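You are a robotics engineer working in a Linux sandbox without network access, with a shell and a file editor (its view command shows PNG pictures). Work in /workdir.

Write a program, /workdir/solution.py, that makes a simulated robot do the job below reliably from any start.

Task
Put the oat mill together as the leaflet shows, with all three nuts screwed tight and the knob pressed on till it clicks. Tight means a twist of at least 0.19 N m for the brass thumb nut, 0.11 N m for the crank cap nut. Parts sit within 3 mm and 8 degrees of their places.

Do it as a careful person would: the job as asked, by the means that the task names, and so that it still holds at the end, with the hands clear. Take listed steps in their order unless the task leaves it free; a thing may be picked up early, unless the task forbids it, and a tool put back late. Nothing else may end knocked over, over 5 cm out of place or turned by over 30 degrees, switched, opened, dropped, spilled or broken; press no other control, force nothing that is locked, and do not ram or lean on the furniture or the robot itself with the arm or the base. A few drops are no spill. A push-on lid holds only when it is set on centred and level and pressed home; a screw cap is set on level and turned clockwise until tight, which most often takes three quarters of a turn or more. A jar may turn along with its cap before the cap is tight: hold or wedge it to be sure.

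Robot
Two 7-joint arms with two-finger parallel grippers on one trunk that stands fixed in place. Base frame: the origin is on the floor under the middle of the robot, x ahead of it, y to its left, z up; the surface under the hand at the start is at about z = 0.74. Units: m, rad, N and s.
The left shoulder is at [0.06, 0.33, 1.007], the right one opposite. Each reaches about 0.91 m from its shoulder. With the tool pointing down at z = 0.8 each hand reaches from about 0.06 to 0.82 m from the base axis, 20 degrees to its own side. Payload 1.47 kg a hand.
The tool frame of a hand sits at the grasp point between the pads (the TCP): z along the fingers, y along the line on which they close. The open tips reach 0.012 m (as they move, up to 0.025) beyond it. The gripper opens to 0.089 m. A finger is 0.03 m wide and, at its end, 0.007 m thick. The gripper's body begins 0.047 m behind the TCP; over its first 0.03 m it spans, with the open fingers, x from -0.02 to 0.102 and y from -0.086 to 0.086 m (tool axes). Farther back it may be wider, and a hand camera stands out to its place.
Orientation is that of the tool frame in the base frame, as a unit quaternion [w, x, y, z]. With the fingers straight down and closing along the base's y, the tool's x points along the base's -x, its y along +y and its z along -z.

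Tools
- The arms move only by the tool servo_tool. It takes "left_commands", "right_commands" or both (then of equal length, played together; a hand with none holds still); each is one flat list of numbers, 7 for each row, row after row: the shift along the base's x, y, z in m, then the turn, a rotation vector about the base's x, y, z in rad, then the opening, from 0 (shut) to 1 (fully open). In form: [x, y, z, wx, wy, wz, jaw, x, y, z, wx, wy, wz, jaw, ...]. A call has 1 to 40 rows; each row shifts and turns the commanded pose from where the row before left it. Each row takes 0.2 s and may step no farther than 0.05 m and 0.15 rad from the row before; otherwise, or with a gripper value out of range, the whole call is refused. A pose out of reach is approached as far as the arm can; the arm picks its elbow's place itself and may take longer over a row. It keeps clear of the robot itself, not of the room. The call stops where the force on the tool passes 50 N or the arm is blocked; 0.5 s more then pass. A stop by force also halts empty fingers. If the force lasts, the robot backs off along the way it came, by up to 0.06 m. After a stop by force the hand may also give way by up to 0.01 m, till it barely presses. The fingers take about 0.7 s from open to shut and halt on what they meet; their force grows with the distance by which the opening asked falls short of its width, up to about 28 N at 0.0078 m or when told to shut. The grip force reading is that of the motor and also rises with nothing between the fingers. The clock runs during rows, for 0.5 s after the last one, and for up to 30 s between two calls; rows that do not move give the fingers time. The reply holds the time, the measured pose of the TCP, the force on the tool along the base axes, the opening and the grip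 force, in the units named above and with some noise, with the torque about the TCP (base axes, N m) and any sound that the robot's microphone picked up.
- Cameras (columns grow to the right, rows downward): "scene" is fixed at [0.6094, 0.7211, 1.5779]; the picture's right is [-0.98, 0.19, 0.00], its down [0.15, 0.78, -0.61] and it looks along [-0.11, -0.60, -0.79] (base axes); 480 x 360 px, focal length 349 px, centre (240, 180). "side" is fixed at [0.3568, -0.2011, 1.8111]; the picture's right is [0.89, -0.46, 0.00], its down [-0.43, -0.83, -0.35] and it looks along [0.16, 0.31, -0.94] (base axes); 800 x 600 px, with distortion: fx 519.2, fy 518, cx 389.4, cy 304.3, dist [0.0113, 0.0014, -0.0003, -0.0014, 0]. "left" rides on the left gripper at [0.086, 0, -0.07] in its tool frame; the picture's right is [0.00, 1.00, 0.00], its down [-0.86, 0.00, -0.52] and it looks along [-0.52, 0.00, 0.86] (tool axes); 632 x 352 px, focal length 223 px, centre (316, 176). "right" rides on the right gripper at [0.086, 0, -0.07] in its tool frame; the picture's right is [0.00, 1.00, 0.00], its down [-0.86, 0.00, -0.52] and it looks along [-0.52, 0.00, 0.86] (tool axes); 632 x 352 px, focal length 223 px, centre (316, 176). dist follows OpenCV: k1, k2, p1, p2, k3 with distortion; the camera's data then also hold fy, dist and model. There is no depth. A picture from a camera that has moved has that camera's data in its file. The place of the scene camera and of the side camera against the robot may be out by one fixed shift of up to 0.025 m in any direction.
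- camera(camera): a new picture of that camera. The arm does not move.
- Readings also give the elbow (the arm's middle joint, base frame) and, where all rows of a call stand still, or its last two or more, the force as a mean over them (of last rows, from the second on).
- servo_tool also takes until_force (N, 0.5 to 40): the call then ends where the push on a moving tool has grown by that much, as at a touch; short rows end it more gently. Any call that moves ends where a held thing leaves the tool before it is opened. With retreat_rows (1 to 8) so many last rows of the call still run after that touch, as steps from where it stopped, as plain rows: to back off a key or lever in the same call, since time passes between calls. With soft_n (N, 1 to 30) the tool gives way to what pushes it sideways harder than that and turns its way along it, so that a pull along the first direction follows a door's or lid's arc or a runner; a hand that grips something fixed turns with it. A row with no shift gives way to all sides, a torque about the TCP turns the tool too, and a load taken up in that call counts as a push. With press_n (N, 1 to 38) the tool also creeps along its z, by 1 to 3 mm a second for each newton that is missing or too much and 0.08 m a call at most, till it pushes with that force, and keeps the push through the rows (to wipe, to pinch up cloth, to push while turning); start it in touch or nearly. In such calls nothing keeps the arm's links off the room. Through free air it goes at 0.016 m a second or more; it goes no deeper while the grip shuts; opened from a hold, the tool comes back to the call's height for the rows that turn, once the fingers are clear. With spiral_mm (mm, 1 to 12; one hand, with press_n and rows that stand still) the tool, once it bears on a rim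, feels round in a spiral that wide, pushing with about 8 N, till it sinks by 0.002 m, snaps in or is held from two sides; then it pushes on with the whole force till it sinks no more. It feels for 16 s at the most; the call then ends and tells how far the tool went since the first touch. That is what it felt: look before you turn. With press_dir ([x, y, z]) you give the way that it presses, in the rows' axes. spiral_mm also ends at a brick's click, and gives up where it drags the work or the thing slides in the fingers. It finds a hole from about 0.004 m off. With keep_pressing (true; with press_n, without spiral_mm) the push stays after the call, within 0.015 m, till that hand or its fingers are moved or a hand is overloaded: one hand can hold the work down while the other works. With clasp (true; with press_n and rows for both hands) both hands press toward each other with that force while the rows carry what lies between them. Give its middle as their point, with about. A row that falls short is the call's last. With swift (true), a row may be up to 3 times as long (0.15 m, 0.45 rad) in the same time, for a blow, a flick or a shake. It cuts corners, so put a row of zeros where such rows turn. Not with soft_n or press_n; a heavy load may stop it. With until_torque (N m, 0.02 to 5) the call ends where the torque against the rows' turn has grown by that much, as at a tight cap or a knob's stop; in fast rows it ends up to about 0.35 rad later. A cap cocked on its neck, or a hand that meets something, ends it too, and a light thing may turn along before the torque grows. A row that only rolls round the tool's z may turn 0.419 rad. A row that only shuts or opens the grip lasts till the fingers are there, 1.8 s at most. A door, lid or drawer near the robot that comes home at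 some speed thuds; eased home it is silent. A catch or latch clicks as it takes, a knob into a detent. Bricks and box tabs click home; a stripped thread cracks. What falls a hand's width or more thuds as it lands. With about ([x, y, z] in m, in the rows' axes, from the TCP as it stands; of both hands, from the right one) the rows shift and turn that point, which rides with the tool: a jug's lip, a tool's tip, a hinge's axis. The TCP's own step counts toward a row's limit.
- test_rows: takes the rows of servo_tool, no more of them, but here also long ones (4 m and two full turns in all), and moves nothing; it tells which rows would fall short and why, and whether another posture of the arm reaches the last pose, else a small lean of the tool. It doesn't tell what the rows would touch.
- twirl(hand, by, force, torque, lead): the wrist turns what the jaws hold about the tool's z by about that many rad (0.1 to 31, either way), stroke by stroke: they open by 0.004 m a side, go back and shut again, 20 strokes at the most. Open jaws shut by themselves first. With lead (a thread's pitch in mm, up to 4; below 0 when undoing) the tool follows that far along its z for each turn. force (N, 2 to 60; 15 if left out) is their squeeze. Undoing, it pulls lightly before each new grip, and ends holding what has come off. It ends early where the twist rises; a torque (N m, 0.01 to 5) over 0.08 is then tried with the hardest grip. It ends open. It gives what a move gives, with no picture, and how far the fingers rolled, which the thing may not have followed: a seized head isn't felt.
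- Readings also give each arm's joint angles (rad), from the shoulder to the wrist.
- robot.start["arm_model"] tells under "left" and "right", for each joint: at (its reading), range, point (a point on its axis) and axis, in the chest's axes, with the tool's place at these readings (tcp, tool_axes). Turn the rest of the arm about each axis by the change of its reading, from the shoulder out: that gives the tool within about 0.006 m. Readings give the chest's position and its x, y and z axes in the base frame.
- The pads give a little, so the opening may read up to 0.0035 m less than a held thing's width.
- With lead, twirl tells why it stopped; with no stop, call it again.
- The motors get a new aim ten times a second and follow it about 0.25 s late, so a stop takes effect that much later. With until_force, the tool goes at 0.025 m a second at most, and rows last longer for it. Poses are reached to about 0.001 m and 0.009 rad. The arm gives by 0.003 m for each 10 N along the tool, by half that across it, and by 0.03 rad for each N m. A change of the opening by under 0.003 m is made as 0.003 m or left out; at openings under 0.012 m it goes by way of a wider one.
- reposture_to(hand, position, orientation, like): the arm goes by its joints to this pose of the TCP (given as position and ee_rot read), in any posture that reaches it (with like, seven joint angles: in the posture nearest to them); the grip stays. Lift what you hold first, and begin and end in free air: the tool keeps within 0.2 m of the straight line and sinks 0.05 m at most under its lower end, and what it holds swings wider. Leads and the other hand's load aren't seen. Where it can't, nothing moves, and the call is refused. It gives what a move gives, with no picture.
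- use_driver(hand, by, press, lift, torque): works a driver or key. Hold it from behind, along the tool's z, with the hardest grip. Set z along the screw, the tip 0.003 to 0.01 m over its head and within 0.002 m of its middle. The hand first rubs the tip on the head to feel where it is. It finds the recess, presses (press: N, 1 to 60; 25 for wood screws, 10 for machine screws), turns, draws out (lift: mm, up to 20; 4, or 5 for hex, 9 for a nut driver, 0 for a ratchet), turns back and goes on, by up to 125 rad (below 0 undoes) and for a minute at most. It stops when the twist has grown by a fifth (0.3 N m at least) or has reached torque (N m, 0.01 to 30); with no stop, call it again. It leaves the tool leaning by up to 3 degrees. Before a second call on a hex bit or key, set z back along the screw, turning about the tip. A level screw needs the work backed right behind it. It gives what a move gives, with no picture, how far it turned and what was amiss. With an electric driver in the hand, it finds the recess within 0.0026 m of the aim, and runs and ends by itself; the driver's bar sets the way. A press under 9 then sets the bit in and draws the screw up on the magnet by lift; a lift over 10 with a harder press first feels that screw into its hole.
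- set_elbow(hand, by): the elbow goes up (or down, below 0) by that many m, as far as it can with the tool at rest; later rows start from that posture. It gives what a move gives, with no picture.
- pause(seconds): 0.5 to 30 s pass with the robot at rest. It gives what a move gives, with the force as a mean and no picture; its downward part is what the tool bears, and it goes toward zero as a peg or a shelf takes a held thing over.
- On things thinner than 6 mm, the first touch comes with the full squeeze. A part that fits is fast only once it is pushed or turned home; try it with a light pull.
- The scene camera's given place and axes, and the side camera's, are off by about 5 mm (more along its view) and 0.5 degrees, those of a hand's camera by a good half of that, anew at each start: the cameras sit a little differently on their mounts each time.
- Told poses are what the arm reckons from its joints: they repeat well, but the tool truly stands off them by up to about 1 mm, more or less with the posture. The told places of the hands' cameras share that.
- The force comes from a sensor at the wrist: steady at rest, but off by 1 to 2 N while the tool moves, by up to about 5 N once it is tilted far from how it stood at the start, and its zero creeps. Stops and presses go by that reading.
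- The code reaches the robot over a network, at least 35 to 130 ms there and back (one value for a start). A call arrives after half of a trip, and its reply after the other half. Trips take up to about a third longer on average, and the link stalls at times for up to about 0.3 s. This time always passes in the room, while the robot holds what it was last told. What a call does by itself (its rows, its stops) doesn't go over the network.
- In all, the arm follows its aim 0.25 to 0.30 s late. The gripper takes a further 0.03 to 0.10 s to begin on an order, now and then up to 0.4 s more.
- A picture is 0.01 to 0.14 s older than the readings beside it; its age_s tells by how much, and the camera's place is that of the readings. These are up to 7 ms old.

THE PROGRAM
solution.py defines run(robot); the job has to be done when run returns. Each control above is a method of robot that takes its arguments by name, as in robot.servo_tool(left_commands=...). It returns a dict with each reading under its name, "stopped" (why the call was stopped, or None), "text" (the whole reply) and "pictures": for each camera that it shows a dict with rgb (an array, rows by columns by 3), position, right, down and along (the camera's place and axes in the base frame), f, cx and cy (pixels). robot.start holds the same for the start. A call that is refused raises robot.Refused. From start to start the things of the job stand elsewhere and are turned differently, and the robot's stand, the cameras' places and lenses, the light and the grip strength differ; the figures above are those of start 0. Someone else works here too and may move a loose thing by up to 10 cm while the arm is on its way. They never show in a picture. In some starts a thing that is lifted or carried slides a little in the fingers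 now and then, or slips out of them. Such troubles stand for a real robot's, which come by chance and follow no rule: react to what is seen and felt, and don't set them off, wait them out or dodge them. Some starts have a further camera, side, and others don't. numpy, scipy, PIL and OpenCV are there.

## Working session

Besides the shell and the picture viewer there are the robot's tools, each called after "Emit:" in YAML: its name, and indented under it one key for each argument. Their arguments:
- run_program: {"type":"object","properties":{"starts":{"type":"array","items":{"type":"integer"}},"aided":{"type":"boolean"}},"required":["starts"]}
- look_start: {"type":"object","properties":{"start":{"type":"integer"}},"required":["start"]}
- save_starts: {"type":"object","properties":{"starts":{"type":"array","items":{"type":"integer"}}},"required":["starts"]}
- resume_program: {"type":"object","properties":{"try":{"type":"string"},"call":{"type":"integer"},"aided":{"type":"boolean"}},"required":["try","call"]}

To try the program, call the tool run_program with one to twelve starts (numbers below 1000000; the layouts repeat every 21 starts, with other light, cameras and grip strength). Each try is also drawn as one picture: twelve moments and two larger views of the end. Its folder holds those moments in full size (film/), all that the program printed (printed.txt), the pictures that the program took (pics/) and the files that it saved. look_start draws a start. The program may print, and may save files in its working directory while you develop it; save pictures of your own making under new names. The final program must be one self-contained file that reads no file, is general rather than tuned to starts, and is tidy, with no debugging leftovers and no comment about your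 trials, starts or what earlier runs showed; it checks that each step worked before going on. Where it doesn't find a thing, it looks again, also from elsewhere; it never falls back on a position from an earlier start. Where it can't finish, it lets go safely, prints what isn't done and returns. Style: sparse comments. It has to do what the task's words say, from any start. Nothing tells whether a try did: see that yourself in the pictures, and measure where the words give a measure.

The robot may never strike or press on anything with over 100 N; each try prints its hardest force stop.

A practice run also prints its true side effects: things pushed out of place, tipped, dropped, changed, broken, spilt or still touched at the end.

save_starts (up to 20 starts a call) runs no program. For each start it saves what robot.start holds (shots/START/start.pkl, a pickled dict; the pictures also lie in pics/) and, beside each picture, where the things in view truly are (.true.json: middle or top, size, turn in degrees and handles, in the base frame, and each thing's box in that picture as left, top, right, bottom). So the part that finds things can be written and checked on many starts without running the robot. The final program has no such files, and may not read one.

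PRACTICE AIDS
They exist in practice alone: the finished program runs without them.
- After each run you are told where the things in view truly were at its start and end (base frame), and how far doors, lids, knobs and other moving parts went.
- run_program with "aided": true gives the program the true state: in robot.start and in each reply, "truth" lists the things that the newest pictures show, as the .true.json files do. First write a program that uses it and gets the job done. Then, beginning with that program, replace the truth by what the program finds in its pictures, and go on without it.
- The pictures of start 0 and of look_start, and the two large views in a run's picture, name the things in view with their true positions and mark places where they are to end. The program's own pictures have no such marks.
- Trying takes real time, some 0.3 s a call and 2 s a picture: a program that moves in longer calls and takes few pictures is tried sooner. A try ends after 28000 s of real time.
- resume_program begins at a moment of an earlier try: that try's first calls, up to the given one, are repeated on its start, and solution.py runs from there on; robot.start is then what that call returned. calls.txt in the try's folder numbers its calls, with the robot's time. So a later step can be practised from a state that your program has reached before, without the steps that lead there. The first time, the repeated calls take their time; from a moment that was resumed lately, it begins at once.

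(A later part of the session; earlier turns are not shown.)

View /workdir/v/a.png

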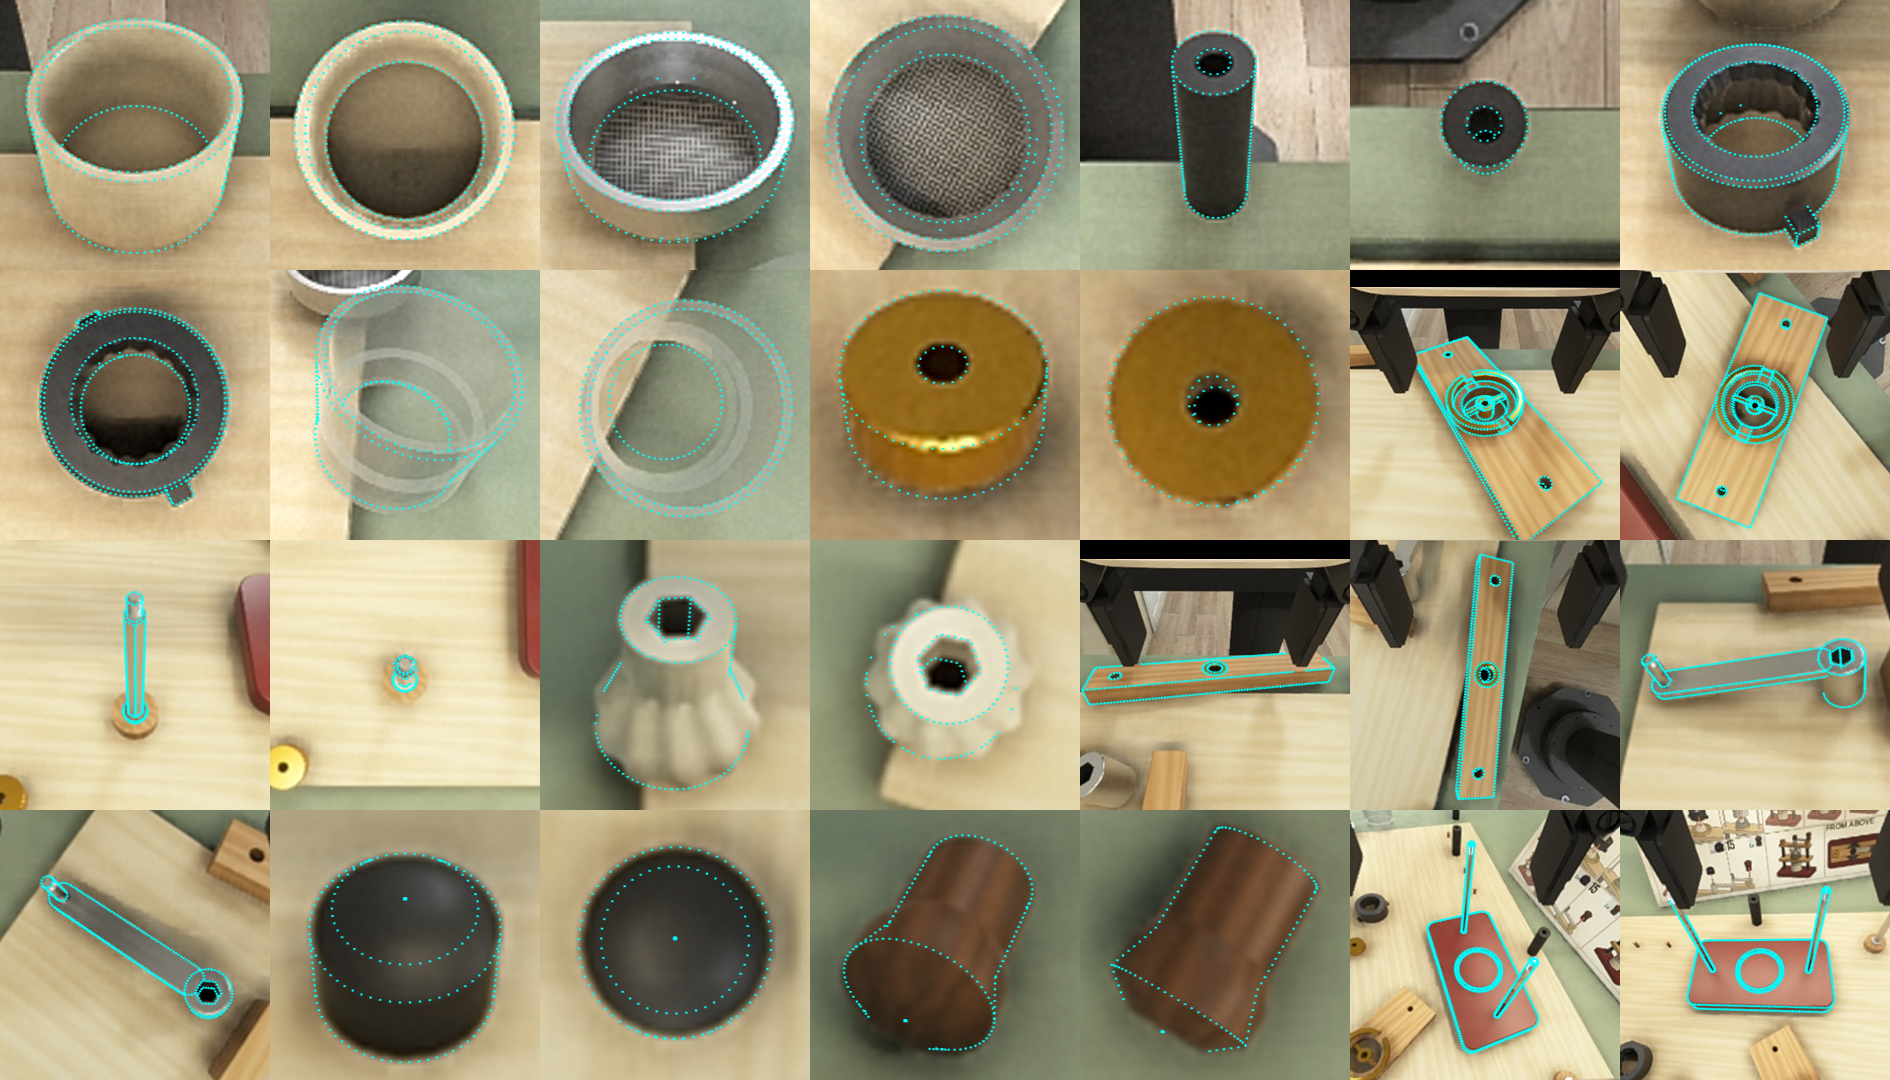

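```bash
cd /workdir && ls -la . src dev runs && wc -l src/*.py dev/*.py
```

```text
.:
total 56
drwxr-xr-x 10 agent agent  4096 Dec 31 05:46 .
drwxr-xr-x 22 root  root   4096 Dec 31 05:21 ..
drwx------  3 agent agent  4096 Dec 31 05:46 .config
drwxr-xr-x  2 agent agent  4096 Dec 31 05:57 dev
drwxr-xr-x  2 agent agent  4096 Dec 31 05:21 pics
drwxr-xr-x 14 agent agent  4096 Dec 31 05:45 runs
drwxr-xr-x 25 agent agent  4096 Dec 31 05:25 shots
-rw-r--r--  1 agent agent 11791 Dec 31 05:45 solution.py
drwxr-xr-x  2 agent agent  4096 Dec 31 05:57 src
drwxr-xr-x  3 agent agent  4096 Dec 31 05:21 start0
drwxr-xr-x  2 agent agent  4096 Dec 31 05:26 v

dev:
total 48
drwxr-xr-x  2 agent agent 4096 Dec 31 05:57 .
drwxr-xr-x 10 agent agent 4096 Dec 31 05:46 ..
-rw-r--r--  1 agent agent 1866 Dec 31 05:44 ba.py
-rw-r--r--  1 agent agent 2251 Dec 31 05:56 ba2.py
-rw-r--r--  1 agent agent 2713 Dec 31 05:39 common.py
-rw-r--r--  1 agent agent  878 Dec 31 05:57 draw.py
-rw-r--r--  1 agent agent 1669 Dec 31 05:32 explib.py
-rw-r--r--  1 agent agent 1439 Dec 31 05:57 f1.py
-rw-r--r--  1 agent agent  690 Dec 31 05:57 lib.py
-rw-r--r--  1 agent agent 2106 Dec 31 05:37 t1.py
-rw-r--r--  1 agent agent 1759 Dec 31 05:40 t2.py
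-rw-r--r--  1 agent agent 2633 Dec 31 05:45 t3.py

runs:
total 56
drwxr-xr-x 14 agent agent 4096 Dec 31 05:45 .
drwxr-xr-x 10 agent agent 4096 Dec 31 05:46 ..
drwxr-xr-x  3 agent agent 4096 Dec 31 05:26 003_start4
drwxr-xr-x  4 agent agent 4096 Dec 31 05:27 004_start0
drwxr-xr-x  4 agent agent 4096 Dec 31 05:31 005_start0
drwxr-xr-x  4 agent agent 4096 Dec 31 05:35 006_start0
drwxr-xr-x  4 agent agent 4096 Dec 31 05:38 007_start0
drwxr-xr-x  4 agent agent 4096 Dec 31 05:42 008_start0
drwxr-xr-x  4 agent agent 4096 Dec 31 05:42 008_start16
drwxr-xr-x  4 agent agent 4096 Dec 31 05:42 008_start3
drwxr-xr-x  4 agent agent 4096 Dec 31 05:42 008_start4
drwxr-xr-x  4 agent agent 4096 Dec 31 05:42 008_start6
drwxr-xr-x  4 agent agent 4096 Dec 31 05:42 008_start7
drwxr-xr-x  4 agent agent 4096 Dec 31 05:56 009_start21

src:
total 44
drwxr-xr-x  2 agent agent 4096 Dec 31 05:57 .
drwxr-xr-x 10 agent agent 4096 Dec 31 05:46 ..
-rw-r--r--  1 agent agent 1999 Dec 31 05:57 10_geometry.py
-rw-r--r--  1 agent agent 1221 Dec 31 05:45 15_hand.py
-rw-r--r--  1 agent agent 9333 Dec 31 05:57 20_shapes.py
-rw-r--r--  1 agent agent 6529 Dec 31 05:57 30_view.py
-rw-r--r--  1 agent agent 2313 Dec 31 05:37 40_kin.py
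-rw-r--r--  1 agent agent 3642 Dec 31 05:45 41_arm.py
   93 src/10_geometry.py
   33 src/15_hand.py
  180 src/20_shapes.py
  161 src/30_view.py
   47 src/40_kin.py
   79 src/41_arm.py
   29 dev/ba.py
   35 dev/ba2.py
   44 dev/common.py
   12 dev/draw.py
   33 dev/explib.py
   17 dev/f1.py
   12 dev/lib.py
   35 dev/t1.py
   30 dev/t2.py
   37 dev/t3.py
  877 total
```

```bash
cd /workdir && cat src/10_geometry.py src/15_hand.py src/20_shapes.py
```

```text
"""Assembles the oat mill: finds the parts with the hand cameras and fits them in the leaflet's order."""
import functools
import itertools

import cv2
import numpy as np
from scipy import ndimage
from scipy.optimize import least_squares
from scipy.spatial.transform import Rotation

MM = 1e-3
DEG = np.pi / 180
EX, EY, EZ = np.eye(3)
DOWN = np.diag([-1.0, 1.0, -1.0])


class Trouble(Exception):
    """A step did not work out; it may be tried again."""


# Geometry

def rot(vector):
    return Rotation.from_rotvec(np.array(vector, float)).as_matrix()


def rotvec(R):
    return Rotation.from_matrix(np.array(R[..., :3, :3])).as_rotvec()


def frame(p=(0, 0, 0), R=np.eye(3)):
    p, R = np.asarray(p, float), np.asarray(R)
    T = np.zeros(np.broadcast_shapes(p.shape[:-1], R.shape[:-2]) + (4, 4))
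    T[..., :3, :3], T[..., :3, 3], T[..., 3, 3] = R[..., :3, :3], p, 1
    return T


def spin(angle):
    return frame(R=rot(np.multiply.outer(angle, EZ)))


def apply(T, points):
    return np.asarray(points) @ T[:3, :3].T + T[:3, 3]


def apply_all(Ts, points):
    return points @ Ts[:, :3, :3].transpose(0, 2, 1) + Ts[:, None, :3, 3]


def shifted(T, by):
    return frame(T[..., :3, 3] + by, T)


def turned(T, vector, about):
    R = rot(vector)
    return frame(about - R @ about, R) @ T


def norm(v):
    return np.linalg.norm(v, axis=-1)


def unit(v):
    return v / np.maximum(norm(v), 1e-12)[..., None]


def dot(a, b):
    return (a * b).sum(-1)


def wrap(angle, period=2 * np.pi):
    return (angle + period / 2) % period - period / 2


def heading(angle):
    return np.stack([np.cos(angle), np.sin(angle), np.zeros_like(angle)], -1)


def bearing(v):
    return np.arctan2(v[..., 1], v[..., 0])


def swing(a, b):
    """Rotation vector of the shortest turn from direction a to direction b."""
    axis = np.cross(a, b)
    return unit(axis) * np.arctan2(norm(axis), dot(a, b))[..., None]


def lean(T):
    return np.arccos(np.clip(T[..., 2, 2], -1, 1))


inv = np.linalg.inv


# The hand, in its tool frame

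FULL_OPENING = 0.0887


def fingertip(width):
    """How far the tips reach beyond the tool's origin; they swing on links as they shut."""
    return np.sqrt(0.055 ** 2 - (0.0355 - (FULL_OPENING - width) / 2) ** 2) - 0.030


def hand_boxes(width):
    h, t = width / 2 / MM, fingertip(width) / MM
    finger = np.array([[[-15.5, h, t - 10], [15.5, h + 7, t]],
                       [[-15.5, h, t - 40], [15.5, h + 12, t - 10]],
                       [[-14, h, t - 54], [14, h + 26, t - 40]],
                       [[-14, h, -90], [14, min(h + 53, 87), t - 54]]])
    body = [[[-25, -54, -85], [25, 54, -47]], [[-62, -54, -130], [38, 54, -80]],
            [[35, -17, -130], [110, 17, -66]], [[-50, -50, -290], [50, 50, -130]]]
    return np.concatenate([finger, np.sort(finger * [1, -1, 1], axis=1), body]) * MM


def box_distance(points, boxes):
    nearest = np.inf
    for low, high in boxes:
        out = abs(points - (low + high) / 2) - (high - low) / 2
        nearest = np.minimum(nearest, norm(np.maximum(out, 0)) + np.minimum(out.max(-1), 0))
    return nearest


def box_corners(boxes):
    return np.array([corner for box in boxes for corner in itertools.product(*box.T)])


# Shapes; their measures are given in millimetres

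class Outline:
    """A closed polygon, listed counter-clockwise."""

    def __init__(self, corners):
        self.corners = np.array(corners, float)
        self.sides = np.roll(self.corners, -1, 0) - self.corners
        self.sharp = dot(unit(self.sides), unit(np.roll(self.sides, 1, 0))) < np.cos(32 * DEG)
        self.origin = self.corners.min(0) - 1
        cells = np.int32(np.round((self.corners - self.origin) * 10))
        self.raster = cv2.fillPoly(np.zeros(cells.max(0) + 10, np.uint8), [cells[:, ::-1].copy()], 1) > 0

    def holds(self, a, b):
        return self.raster[tuple(np.clip(np.int32((v - o) * 10 + 0.5), 0, n - 1)
                                 for v, o, n in zip((a, b), self.origin, self.raster.shape))]

    def walk(self, step):
        lengths = norm(self.sides)
        at = spread(0, lengths.sum(), step)
        side = np.searchsorted(np.cumsum(lengths), at)
        share = 1 - (np.cumsum(lengths)[side] - at) / lengths[side]
        return self.corners[side] + share[:, None] * self.sides[side], unit(self.sides[side])


def spread(low, high, step):
    count = max(1, round((high - low) / step))
    return low + (np.arange(count) + 0.5) * (high - low) / count


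class Lathe:
    """A solid of revolution about a vertical axis through (x, 0)."""

    def __init__(self, profile, x=0.0, cut=False):
        self.profile, self.x, self.cut = Outline(profile), x, cut

    def holds(self, x, y, z):
        return self.profile.holds(np.hypot(x - self.x, y), z)

    def creases(self, step):
        for r, z in self.profile.corners[self.profile.sharp & (self.profile.corners[:, 0] > 0)]:
            angle = spread(0, 2 * np.pi, min(step / r, 0.6))
            yield np.c_[r * heading(angle) + [self.x, 0, z], heading(angle + np.pi / 2)]

    def flanks(self, step):
        at, along = self.profile.walk(step)
        outward = (along[:, 1] > 0.2) & (not self.cut)
        return np.c_[np.full(len(at), self.x) * MM, at * MM, along][outward]


class Prism:
    def __init__(self, outline, low, high, cut=False):
        self.outline, self.low, self.high, self.cut = Outline(outline), low, high, cut

    def holds(self, x, y, z):
        return self.outline.holds(x, y) & (z >= self.low - 0.01) & (z <= self.high + 0.01)

    def creases(self, step):
        at, along = self.outline.walk(step)
        for z in (self.low, self.high):
            yield np.c_[at, np.full(len(at), z), along, np.zeros(len(at))]
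        for x, y in self.outline.corners[self.outline.sharp]:
            yield np.array([[x, y, z, 0, 0, 1] for z in spread(self.low, self.high, step)])

    def flanks(self, step):
        return np.zeros((0, 5))


def tube(inner, outer, low, high, **options):
    return Lathe([(inner, low), (outer, low), (outer, high), (inner, high)], **options)


def block(x0, x1, half, low, high, **options):
    return Prism([(x0, -half), (x1, -half), (x1, half), (x0, half)], low, high, **options)


def rounded(x0, x1, half, radius, low, high):
    y = half - radius
    centres = [(x1 - radius, y), (x0 + radius, y), (x0 + radius, -y), (x1 - radius, -y)]
    arcs = [centre + radius * heading((k + np.linspace(0, 1, 7)) * np.pi / 2)[:, :2] for k, centre in enumerate(centres)]
    return Prism(np.concatenate(arcs), low, high)


def hexagon(across_flats, low, high, **options):
    return Prism(across_flats / 3 ** 0.5 * heading(np.arange(30, 360, 60) * DEG)[:, :2], low, high, **options)


class Shape:
    """A part: its edges to match against pictures and its bulk for hiding and clearance."""

    def __init__(self, name, pieces, colour=None, period=0, step=1.5):
        self.name, self.pieces, self.colour, self.period, self.step = name, pieces, colour, period * DEG, step * MM
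        creases = np.concatenate([edge for piece in pieces for edge in piece.creases(step)])
        around = np.array([self.holds(*(creases[:, :3] + d).T) for d in itertools.product((-0.3, 0.3), repeat=3)])
        creases = creases[around.any(0) & ~around.all(0)]
        self.creases, self.tangents = creases[:, :3] * MM, creases[:, 3:]
        self.flanks = np.concatenate([piece.flanks(step) for piece in pieces])
        self.box = np.array([self.creases.min(0), self.creases.max(0)])
        self.centre, self.height = self.box.mean(0), self.box[1, 2]
        self.radius = norm(self.creases - self.centre).max()
        self.cell = self.step / 3
        self.origin = self.box[0] - 2 * self.cell
        axes = [np.arange(low, high + 3 * self.cell, self.cell) for low, high in zip(self.origin, self.box[1])]
        solid = self.holds(*[axis / MM for axis in np.ix_(*axes)])
        self.core = ndimage.minimum_filter(solid, 2, origin=-1)
        skin = np.argwhere(solid & ~ndimage.binary_erosion(solid)) * self.cell + self.origin
        self.skin = np.r_[thin_out(self.creases, 2 * MM), thin_out(skin, 4 * MM)]
        self.bulk = thin_out(np.argwhere(ndimage.binary_erosion(solid)) * self.cell + self.origin, self.radius / 4)

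    def holds(self, x, y, z):
        inside = False
        for piece in self.pieces:
            inside = inside & ~piece.holds(x, y, z) if piece.cut else inside | piece.holds(x, y, z)
        return inside

    def hides(self, points, eye):
        rays = unit(eye - points)
        near, far = ray_spans(points, rays, self.box[None])
        near, far = np.maximum(near[:, 0], 1.5 * self.cell), far[:, 0]
        hidden = far > near
        if hidden.any():
            depth = near[hidden, None] + np.arange(0, (far - near).max(), 2 * self.cell)
            cells = np.int32((points[hidden, None] + depth[..., None] * rays[hidden, None] - self.origin) / self.cell)
            index = np.ravel_multi_index(cells.transpose(2, 0, 1), self.core.shape, mode="clip")
            hidden[hidden] = self.core.ravel()[index].any(1)
        return hidden

    def edges(self, eye):
        """Points and tangents of the creases and outlines that are seen from eye."""
        x, r, z, dr, dz = self.flanks.T
        cosine = (r + dr / dz * (eye[2] - z)) / np.hypot(eye[0] - x, eye[1])
        x, r, z, dr, dz, cosine = np.tile(np.c_[self.flanks, cosine][abs(cosine) < 1], (2, 1)).T
        out = heading(np.arctan2(eye[1], eye[0] - x) + np.arccos(cosine) * np.repeat([1, -1], len(x) // 2))
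        points = np.r_[self.creases, r[:, None] * out + np.c_[x, 0 * x, z]]
        tangents = np.r_[self.tangents, dr[:, None] * out + dz[:, None] * EZ]
        seen = ~self.hides(points, eye)
        return points[seen], tangents[seen]


def thin_out(points, cell):
    points = points[np.random.default_rng(0).permutation(len(points))]
    keys = np.floor(points / cell) @ [1, 1e4, 1e8]
    return points[np.unique(keys, return_index=True)[1]]


def ray_spans(starts, rays, boxes):
    """Where each ray enters and leaves each box."""
    scale = 1 / np.where(rays == 0, 1e-12, rays)[:, None]
    a, b = (boxes[:, 0] - starts[:, None]) * scale, (boxes[:, 1] - starts[:, None]) * scale
    return np.minimum(a, b).max(2), np.maximum(a, b).min(2)


ROD_X = 66
BASE = Shape("base", [rounded(-95, 95, 50, 12, 0, 18), tube(28.5, 32, 18, 21)]
             + [Lathe([(0, 18), (3, 18), (3, 166.5), (2, 168), (0, 168)], x=x) for x in (-ROD_X, ROD_X)],
             "red", 180, 3)
CUP = Shape("flour cup", [Lathe([(0, 0), (27, 0), (27, 37), (24.5, 37), (24.5, 2), (0, 2)])], "metal", step=2)
SIEVE = Shape("flour sieve", [Lathe([(0, 0), (23.5, 0), (23.5, 5), (27, 5), (27, 18), (24.5, 18), (21.5, 2), (0, 2)])],
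              "metal", step=2)
POST = Shape("spacer post", [tube(3.6, 9, 0, 56)], "dark")
DECK = Shape("burr deck", [tube(23, 27, 12, 20), block(-28, 28, 4.2, 12, 20, cut=True), block(-82, 82, 28, 0, 12),
                           tube(0, 17, 0, 12, cut=True), block(-1.5, 1.5, 17, 8, 12), tube(0, 6.5, 0, 12),
                           tube(0, 3.3, 0, 12, cut=True)]
             + [tube(0, 3.6, 0, 12, x=x, cut=True) for x in (-ROD_X, ROD_X)], "wood", 180, 2)
AXLE = Shape("axle", [tube(0, 3, 0, 11), tube(0, 7, 11, 14), hexagon(8, 14, 103), tube(0, 2.8, 103, 113)], "metal", 60)
CONE = Shape("cone burr", [Lathe([(0, 0), (13.7, 0), (13.7, 2), (9, 15), (9, 28), (0, 28)]), hexagon(8.6, 0, 28, cut=True)],
             "pale", 60, 1)
RING = Shape("ring burr", [block(-27, 27, 3, 0, 6), Lathe([(0, 0), (22, 0), (22, 21), (21, 22), (0, 22)]),
                           tube(0, 14.7, 0, 22, cut=True)], "dark", 180, 1.2)
HOPPER = Shape("hopper", [Lathe([(22.7, 0), (25, 0), (25, 10), (28.5, 42), (26.3, 42), (19, 6), (22.7, 6)])], "glass", step=2)
BRIDGE = Shape("bridge", [block(-82, 82, 12, 0, 12), tube(0, 8.5, 0, 12), tube(0, 5.2, 0, 12, cut=True)]
               + [tube(0, 3.6, 0, 12, x=x, cut=True) for x in (-ROD_X, ROD_X)], "wood", 180, 2)
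NUT = Shape("thumb nut", [Lathe([(3, 0), (7.5, 0), (7.5, 5.5), (12.8, 5.5), (12.8, 16), (3, 16)])], "brass", step=1.2)
PIN_X = 75
CRANK = Shape("crank", [tube(0, 9, 0, 24), rounded(3, 81, 6, 5.9, 20, 24), tube(0, 2.5, 24, 40, x=PIN_X),
                        hexagon(8.6, 0, 24, cut=True)], "metal", 360, 1.2)
CAP = Shape("cap nut", [Lathe([(3, 0), (12, 0), (12, 13), (9, 16.5), (4.5, 17.8), (0.1, 18), (0, 12), (3, 12)])], "dark", step=1.2)
KNOB = Shape("knob", [Lathe([(2.7, 0), (10, 0), (10, 20), (13, 29), (8, 33), (0.1, 34), (0, 16), (2.7, 16)])], "brown", step=1.2)
```

```bash
cd /workdir && cat src/30_view.py src/40_kin.py src/41_arm.py
```

```text
# Pictures

class Camera:
    """A hand camera: where it is said to sit on the tool, and how it truly sits against that."""

    def __init__(self):
        self.mounts = []
        self.error = np.eye(4)

    @property
    def mount(self):
        T = np.mean(self.mounts[:40], axis=0)
        return frame(T[:3, 3], rot(rotvec(T)))


def told_pose(picture):
    R = np.c_[picture["right"], picture["down"], picture["along"]]
    return frame(picture["position"], rot(rotvec(R)))


def pixels(picture, pose, points):
    local = (points - pose[:3, 3]) @ pose[:3, :3]
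    return local[..., :2] * (picture["f"] / np.maximum(local[..., 2:], 1e-3)) + [picture["cx"] - 0.5, picture["cy"] - 0.5]


def sample(image, at, method=cv2.INTER_LINEAR):
    if at.ndim == 2:
        return sample(image, at[None], method)[0] if len(at) else np.zeros((0,) + image.shape[2:])
    return cv2.remap(image, np.float32(at), None, method)


class View:
    def __init__(self, picture, camera, width):
        self.picture, self.camera, self.width = picture, camera, width
        self.rgb = np.ascontiguousarray(picture["rgb"], np.uint8)
        self.told = told_pose(picture)
        self.tool = self.told @ inv(camera.mount)
        self.hand = hand_boxes(width)[:9] + np.array([[-1, 0, -1], [1, 0, 1]]) * MM

    @property
    def pose(self):
        return self.told @ self.camera.error

    @property
    def eye(self):
        return self.pose[:3, 3]

    def smooth(self):
        return cv2.GaussianBlur(np.float32(self.rgb), (0, 0), 0.7)

    def grain(self):
        """Edge direction at each pixel as a doubled angle, near unit length where the edge is clear."""
        gx, gy = (cv2.Scharr(self.smooth, -1, *d, scale=1 / 32) for d in ((1, 0), (0, 1)))
        xx, yy, xy = dot(gx, gx), dot(gy, gy), dot(gx, gy)
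        energy = 0.5 * (xx + yy) + 0.5 * cv2.dilate(xx + yy, np.ones((3, 3))) + 20
        return np.dstack([xx - yy, 2 * xy]) / energy[..., None]

    def soft_grain(self):
        return cv2.GaussianBlur(self.grain, (0, 0), 1.2)

    def pixels(self, points):
        return pixels(self.picture, self.pose, points)

    def shows(self, points):
        at = self.pixels(points)
        inside = ((at > 3) & (at < np.array(self.rgb.shape[1::-1]) - 4)).all(1)
        to_tool = inv(self.tool)
        local = apply(to_tool, points)
        near, far = ray_spans(local, unit(apply(to_tool, self.eye) - local), self.hand)
        return inside & ~(far > np.maximum(near, 0)).any(1)

    def edges(self, shape, T, others=()):
        """The shape's edges in this picture: points, pixels, normals, and pixel shift per point shift."""
        pose = self.pose
        points, tangents = shape.edges(apply(inv(T), pose[:3, 3]))
        points, tangents = apply(T, points), tangents @ T[:3, :3].T
        seen = self.shows(points)
        for other in others:
            back = inv(other.pose)
            seen &= ~other.shape.hides(apply(back, points), apply(back, pose[:3, 3]))
        across = np.cross(unit(points - pose[:3, 3]), tangents)
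        seen &= norm(across) > 0.25
        points, across = points[seen], across[seen]
        normals = across @ pose[:3, :2]
        depth = (points - pose[:3, 3]) @ pose[:3, 2]
        return points, self.pixels(points), unit(normals), across * (self.picture["f"] / depth / norm(normals))[:, None]

    def offsets(self, at, normals, reach):
        """How far along each normal the likeliest edge in the picture lies, and how clear it is."""
        steps = np.arange(-np.ceil(reach) - 1.5, np.ceil(reach) + 1.6, 0.5)
        line = at[:, None] + steps[:, None] * normals[:, None]
        colours = sample(self.smooth, line, cv2.INTER_CUBIC)
        slope = norm(colours[:, 2:] - colours[:, :-2])
        before, here, after = slope[:, :-2], slope[:, 1:-1], slope[:, 2:]
        clear = dot(sample(self.grain, line[:, 2:-2]), doubled(normals)[:, None]).clip(0) * (here >= before) * (here > after)
        best = np.argmax(clear * here ** 0.3 * np.exp(-(steps[2:-2] / reach) ** 2), axis=1)
        pick = np.arange(len(at)), best
        fine = 0.25 * (after - before)[pick] / np.maximum((2 * here - before - after)[pick], 1e-6)
        return steps[2:-2][best] + fine.clip(-0.25, 0.25), clear[pick] ** 2


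def doubled(normals):
    x, y = normals.T
    return np.c_[x * x - y * y, 2 * x * y]


class Thing:
    def __init__(self, shape, pose):
        self.shape, self.pose = shape, pose

    @property
    def centre(self):
        return apply(self.pose, self.shape.centre)

    @property
    def skin(self):
        return apply(self.pose, self.shape.skin)


def agreement(shape, T, views, others=()):
    """Share of the shape's edges that the pictures bear out."""
    found = []
    for view in views:
        _, at, normals, _ = view.edges(shape, T, others)
        found.append(dot(sample(view.grain, at), doubled(normals)))
    found = np.concatenate(found)
    return found.sum() / (len(found) + 10)


def leeway(shift, turn, axes=np.eye(3)):
    """Stiffness of a pose that is known within shift (mm) and turn (degrees) along the given axes."""
    R = np.kron(np.eye(2), axes[:3, :3])
    return R @ np.diag(np.r_[np.ones(3) * shift * MM, np.ones(3) * turn * DEG] ** -2) @ R.T


def refine(shape, T, views, stiffness=leeway(10, 20), reaches=(4, 3, 2, 1.5, 1, 1), others=(), anchor=None, pivot=None):
    """Slides the pose until the shape's edges lie on those of the pictures."""
    anchor = T if anchor is None else anchor
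    pivot = shape.centre if pivot is None else pivot
    for reach in reaches:
        centre = apply(T, pivot)
        rows = [np.zeros((0, 8))]
        for view in views:
            points, at, normals, gain = view.edges(shape, T, others)
            if len(points):
                rows.append(np.column_stack([gain, np.cross(points - centre, gain), *view.offsets(at, normals, reach)]))
        rows = np.concatenate(rows)
        J, offsets, clear = rows[:, :6], rows[:, 6], rows[:, 7]
        strayed = np.r_[centre - apply(anchor, pivot), rotvec(T @ inv(anchor))]
        step, scale = np.zeros(6), reach
        for _ in range(4):
            weighted = J.T * (clear / reach / (1 + ((offsets - J @ step) / scale) ** 2) ** 2)
            step = np.linalg.solve(weighted @ J + stiffness, weighted @ offsets - stiffness @ strayed)
            scale = max(0.7 * scale, 0.6)
        T = shifted(turned(T, step[3:], centre), step[:3])
    return T


# Arms

class Kinematics:
    """Closed-form postures of one arm with its elbow up, worked out from the robot's own arm model."""

    def __init__(self, model, chest):
        T, points, axes = np.eye(4), [], []
        for point, axis, angle in zip(model["point"], model["axis"], model["at"]):
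            points.append(apply(T, point))
            axes.append(T[:3, :3] @ axis)
            T = T @ turned(np.eye(4), -angle * unit(np.array(axis)), np.array(point))
        self.signs = np.sign(np.sum(axes, axis=1))
        self.limits = np.array(model["range"])
        self.shoulder = points[0] + chest
        self.upper, self.fore = points[3] - points[0], points[4] - points[3]
        self.hand = apply(T, model["tcp"]) - points[4]
        self.mount = np.round(T[:3, :3] @ np.array(model["tool_axes"]).T)

    def solve(self, T, swivel=0.0):
        """Joint angles for the tool poses T, and the reach that is left over."""
        R, z = T[:, :3, :3], T[:, :3, 2]
        heel = T[:, :3, 3] - self.hand[2] * z - self.shoulder
        a, b = norm(self.upper), norm(self.fore)
        straight = np.arccos(self.upper @ self.fore / (a * b))
        along = unit(heel * [1, 1, 0]) - 0.5 * EZ
        for _ in range(5):
            wrist = heel + self.hand[0] * unit(along - dot(along, z)[:, None] * z)
            span, out = norm(wrist), unit(wrist)
            elbow = straight + np.arccos(np.clip((span ** 2 - a * a - b * b) / (2 * a * b), -1, 1))
            bend = rot(elbow[:, None] * EY)
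            local = unit(self.upper + bend @ self.fore)
            side = unit(np.cross(EZ, out))
            side = side * np.cos(swivel) + np.cross(out, side) * np.sin(swivel)
            shoulder = (np.stack([out, side, np.cross(out, side)], 2)
                        @ np.stack([local, EY + 0 * local, np.cross(local, EY)], 1))
            along = (shoulder @ bend)[:, :, 2]
        first = self.euler(shoulder)
        flip = abs(first[:, 2]) > np.pi / 2
        first[flip] = wrap(first[flip] * [1, -1, 1] + [np.pi, 0, np.pi])
        last = self.euler((shoulder @ bend).transpose(0, 2, 1) @ R @ self.mount.T)
        return np.c_[first, elbow, last] * self.signs, a + b - span

    @staticmethod
    def euler(R):
        return np.c_[bearing(R[:, :, 2]), lean(R), np.arctan2(R[:, 2, 1], -R[:, 2, 0])]


SWIVEL = -0.25


def upright_tool(p, yaw):
    """Tool pointing down, with its camera standing out toward the bearing yaw."""
    return frame(p, spin(yaw + np.pi)[..., :3, :3] @ DOWN)


class Arm:
    def __init__(self, robot, side):
        self.robot, self.side = robot, side
        self.sign = 1 if side == "left" else -1
        self.kinematics = Kinematics(robot.start["arm_model"][side], np.array(robot.start["chest position"]))
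        self.shoulder = self.kinematics.shoulder
        self.jaw = FULL_OPENING
        self.read(robot.start)

    def read(self, reply):
        def value(name):
            return reply[f"{self.side}_{name}"]

        self.reply = reply
        self.pose = frame(value("position"), Rotation.from_quat(np.roll(value("ee_rot"), -1)).as_matrix())
        self.joints = np.array(value("joint angles"))
        self.force = np.array(reply.get(f"{self.side}_mean force", value("contact_force")))
        self.torque = np.array(value("torque"))
        self.width = value("width")
        return reply

    def posture(self, T):
        return self.kinematics.solve(T[None], SWIVEL)[0][0]

    def reaches(self, Ts, spare=4 * MM):
        q, left_over = self.kinematics.solve(Ts, SWIVEL)
        low, high = self.kinematics.limits.T
        return ((left_over > spare) & (q > low + 0.25).all(1) & (q < high - 0.25).all(1)
                & (q[:, 5] > 0.25) & (abs(q[:, 4]) < 2.0))

    def line(self, A, B, step=0.04, turn=0.13):
        """Poses from A to B; the tool rolls the way round that the wrist allows."""
        tilts = [swing(-EZ, T[:3, 2]) for T in (A, B)]
        yaws = [bearing(rot(-tilt) @ T[:3, 0]) for tilt, T in zip(tilts, (A, B))]
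        wrist = self.kinematics.solve(np.array([A, B]), SWIVEL)[0][:, 6] * self.kinematics.signs[6]
        guess = wrist[0] - wrist[1] + bearing(B[:3, 3] - self.shoulder) - bearing(A[:3, 3] - self.shoulder)
        roll = guess + wrap(yaws[1] - yaws[0] - guess)
        count = max(norm((B - A)[:3, 3]) / step, np.hypot(roll, norm(tilts[1] - tilts[0])) / turn, 1)
        while True:
            share = np.linspace(0, 1, int(np.ceil(count)) + 1)[:, None]
            R = rot(tilts[0] + share * (tilts[1] - tilts[0])) @ upright_tool(EZ, yaws[0] + share[:, 0] * roll)[:, :3, :3]
            if norm(rotvec(R[1:] @ inv(R[:-1]))).max() < turn * 1.1:
                return frame(A[:3, 3] + share * (B - A)[:3, 3], R)[1:]
            count *= 1.2

    def send(self, steps, **options):
        rows = np.c_[steps, np.full(len(steps), np.clip(self.jaw / FULL_OPENING, 0, 1))]
        for first in range(0, len(rows), 40):
            commands = {f"{self.side}_commands": rows[first:first + 40].ravel().tolist()}
            if self.read(self.robot.servo_tool(**commands, **options))["stopped"]:
                break
        return self.reply["stopped"]

    def follow(self, poses, rest=1, **options):
        poses = np.concatenate([self.pose[None], poses])
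        steps = np.c_[np.diff(poses[:, :3, 3], axis=0), rotvec(poses[1:] @ inv(poses[:-1]))]
        return self.send(np.r_[steps, np.zeros((rest, 6))], **options)

    def move(self, T, step=0.04, rest=1, **options):
        return self.follow(self.line(self.pose, T, step), rest, **options)

    def open(self, width):
        self.jaw = min(width, FULL_OPENING)
        self.send(np.zeros((2, 6)))

    def reposture(self, T):
        quaternion = np.roll(Rotation.from_matrix(T[:3, :3]).as_quat(), 1)
        self.read(self.robot.reposture_to(hand=self.side, position=T[:3, 3].tolist(),
                                          orientation=quaternion.tolist(), like=self.posture(T).tolist()))
```

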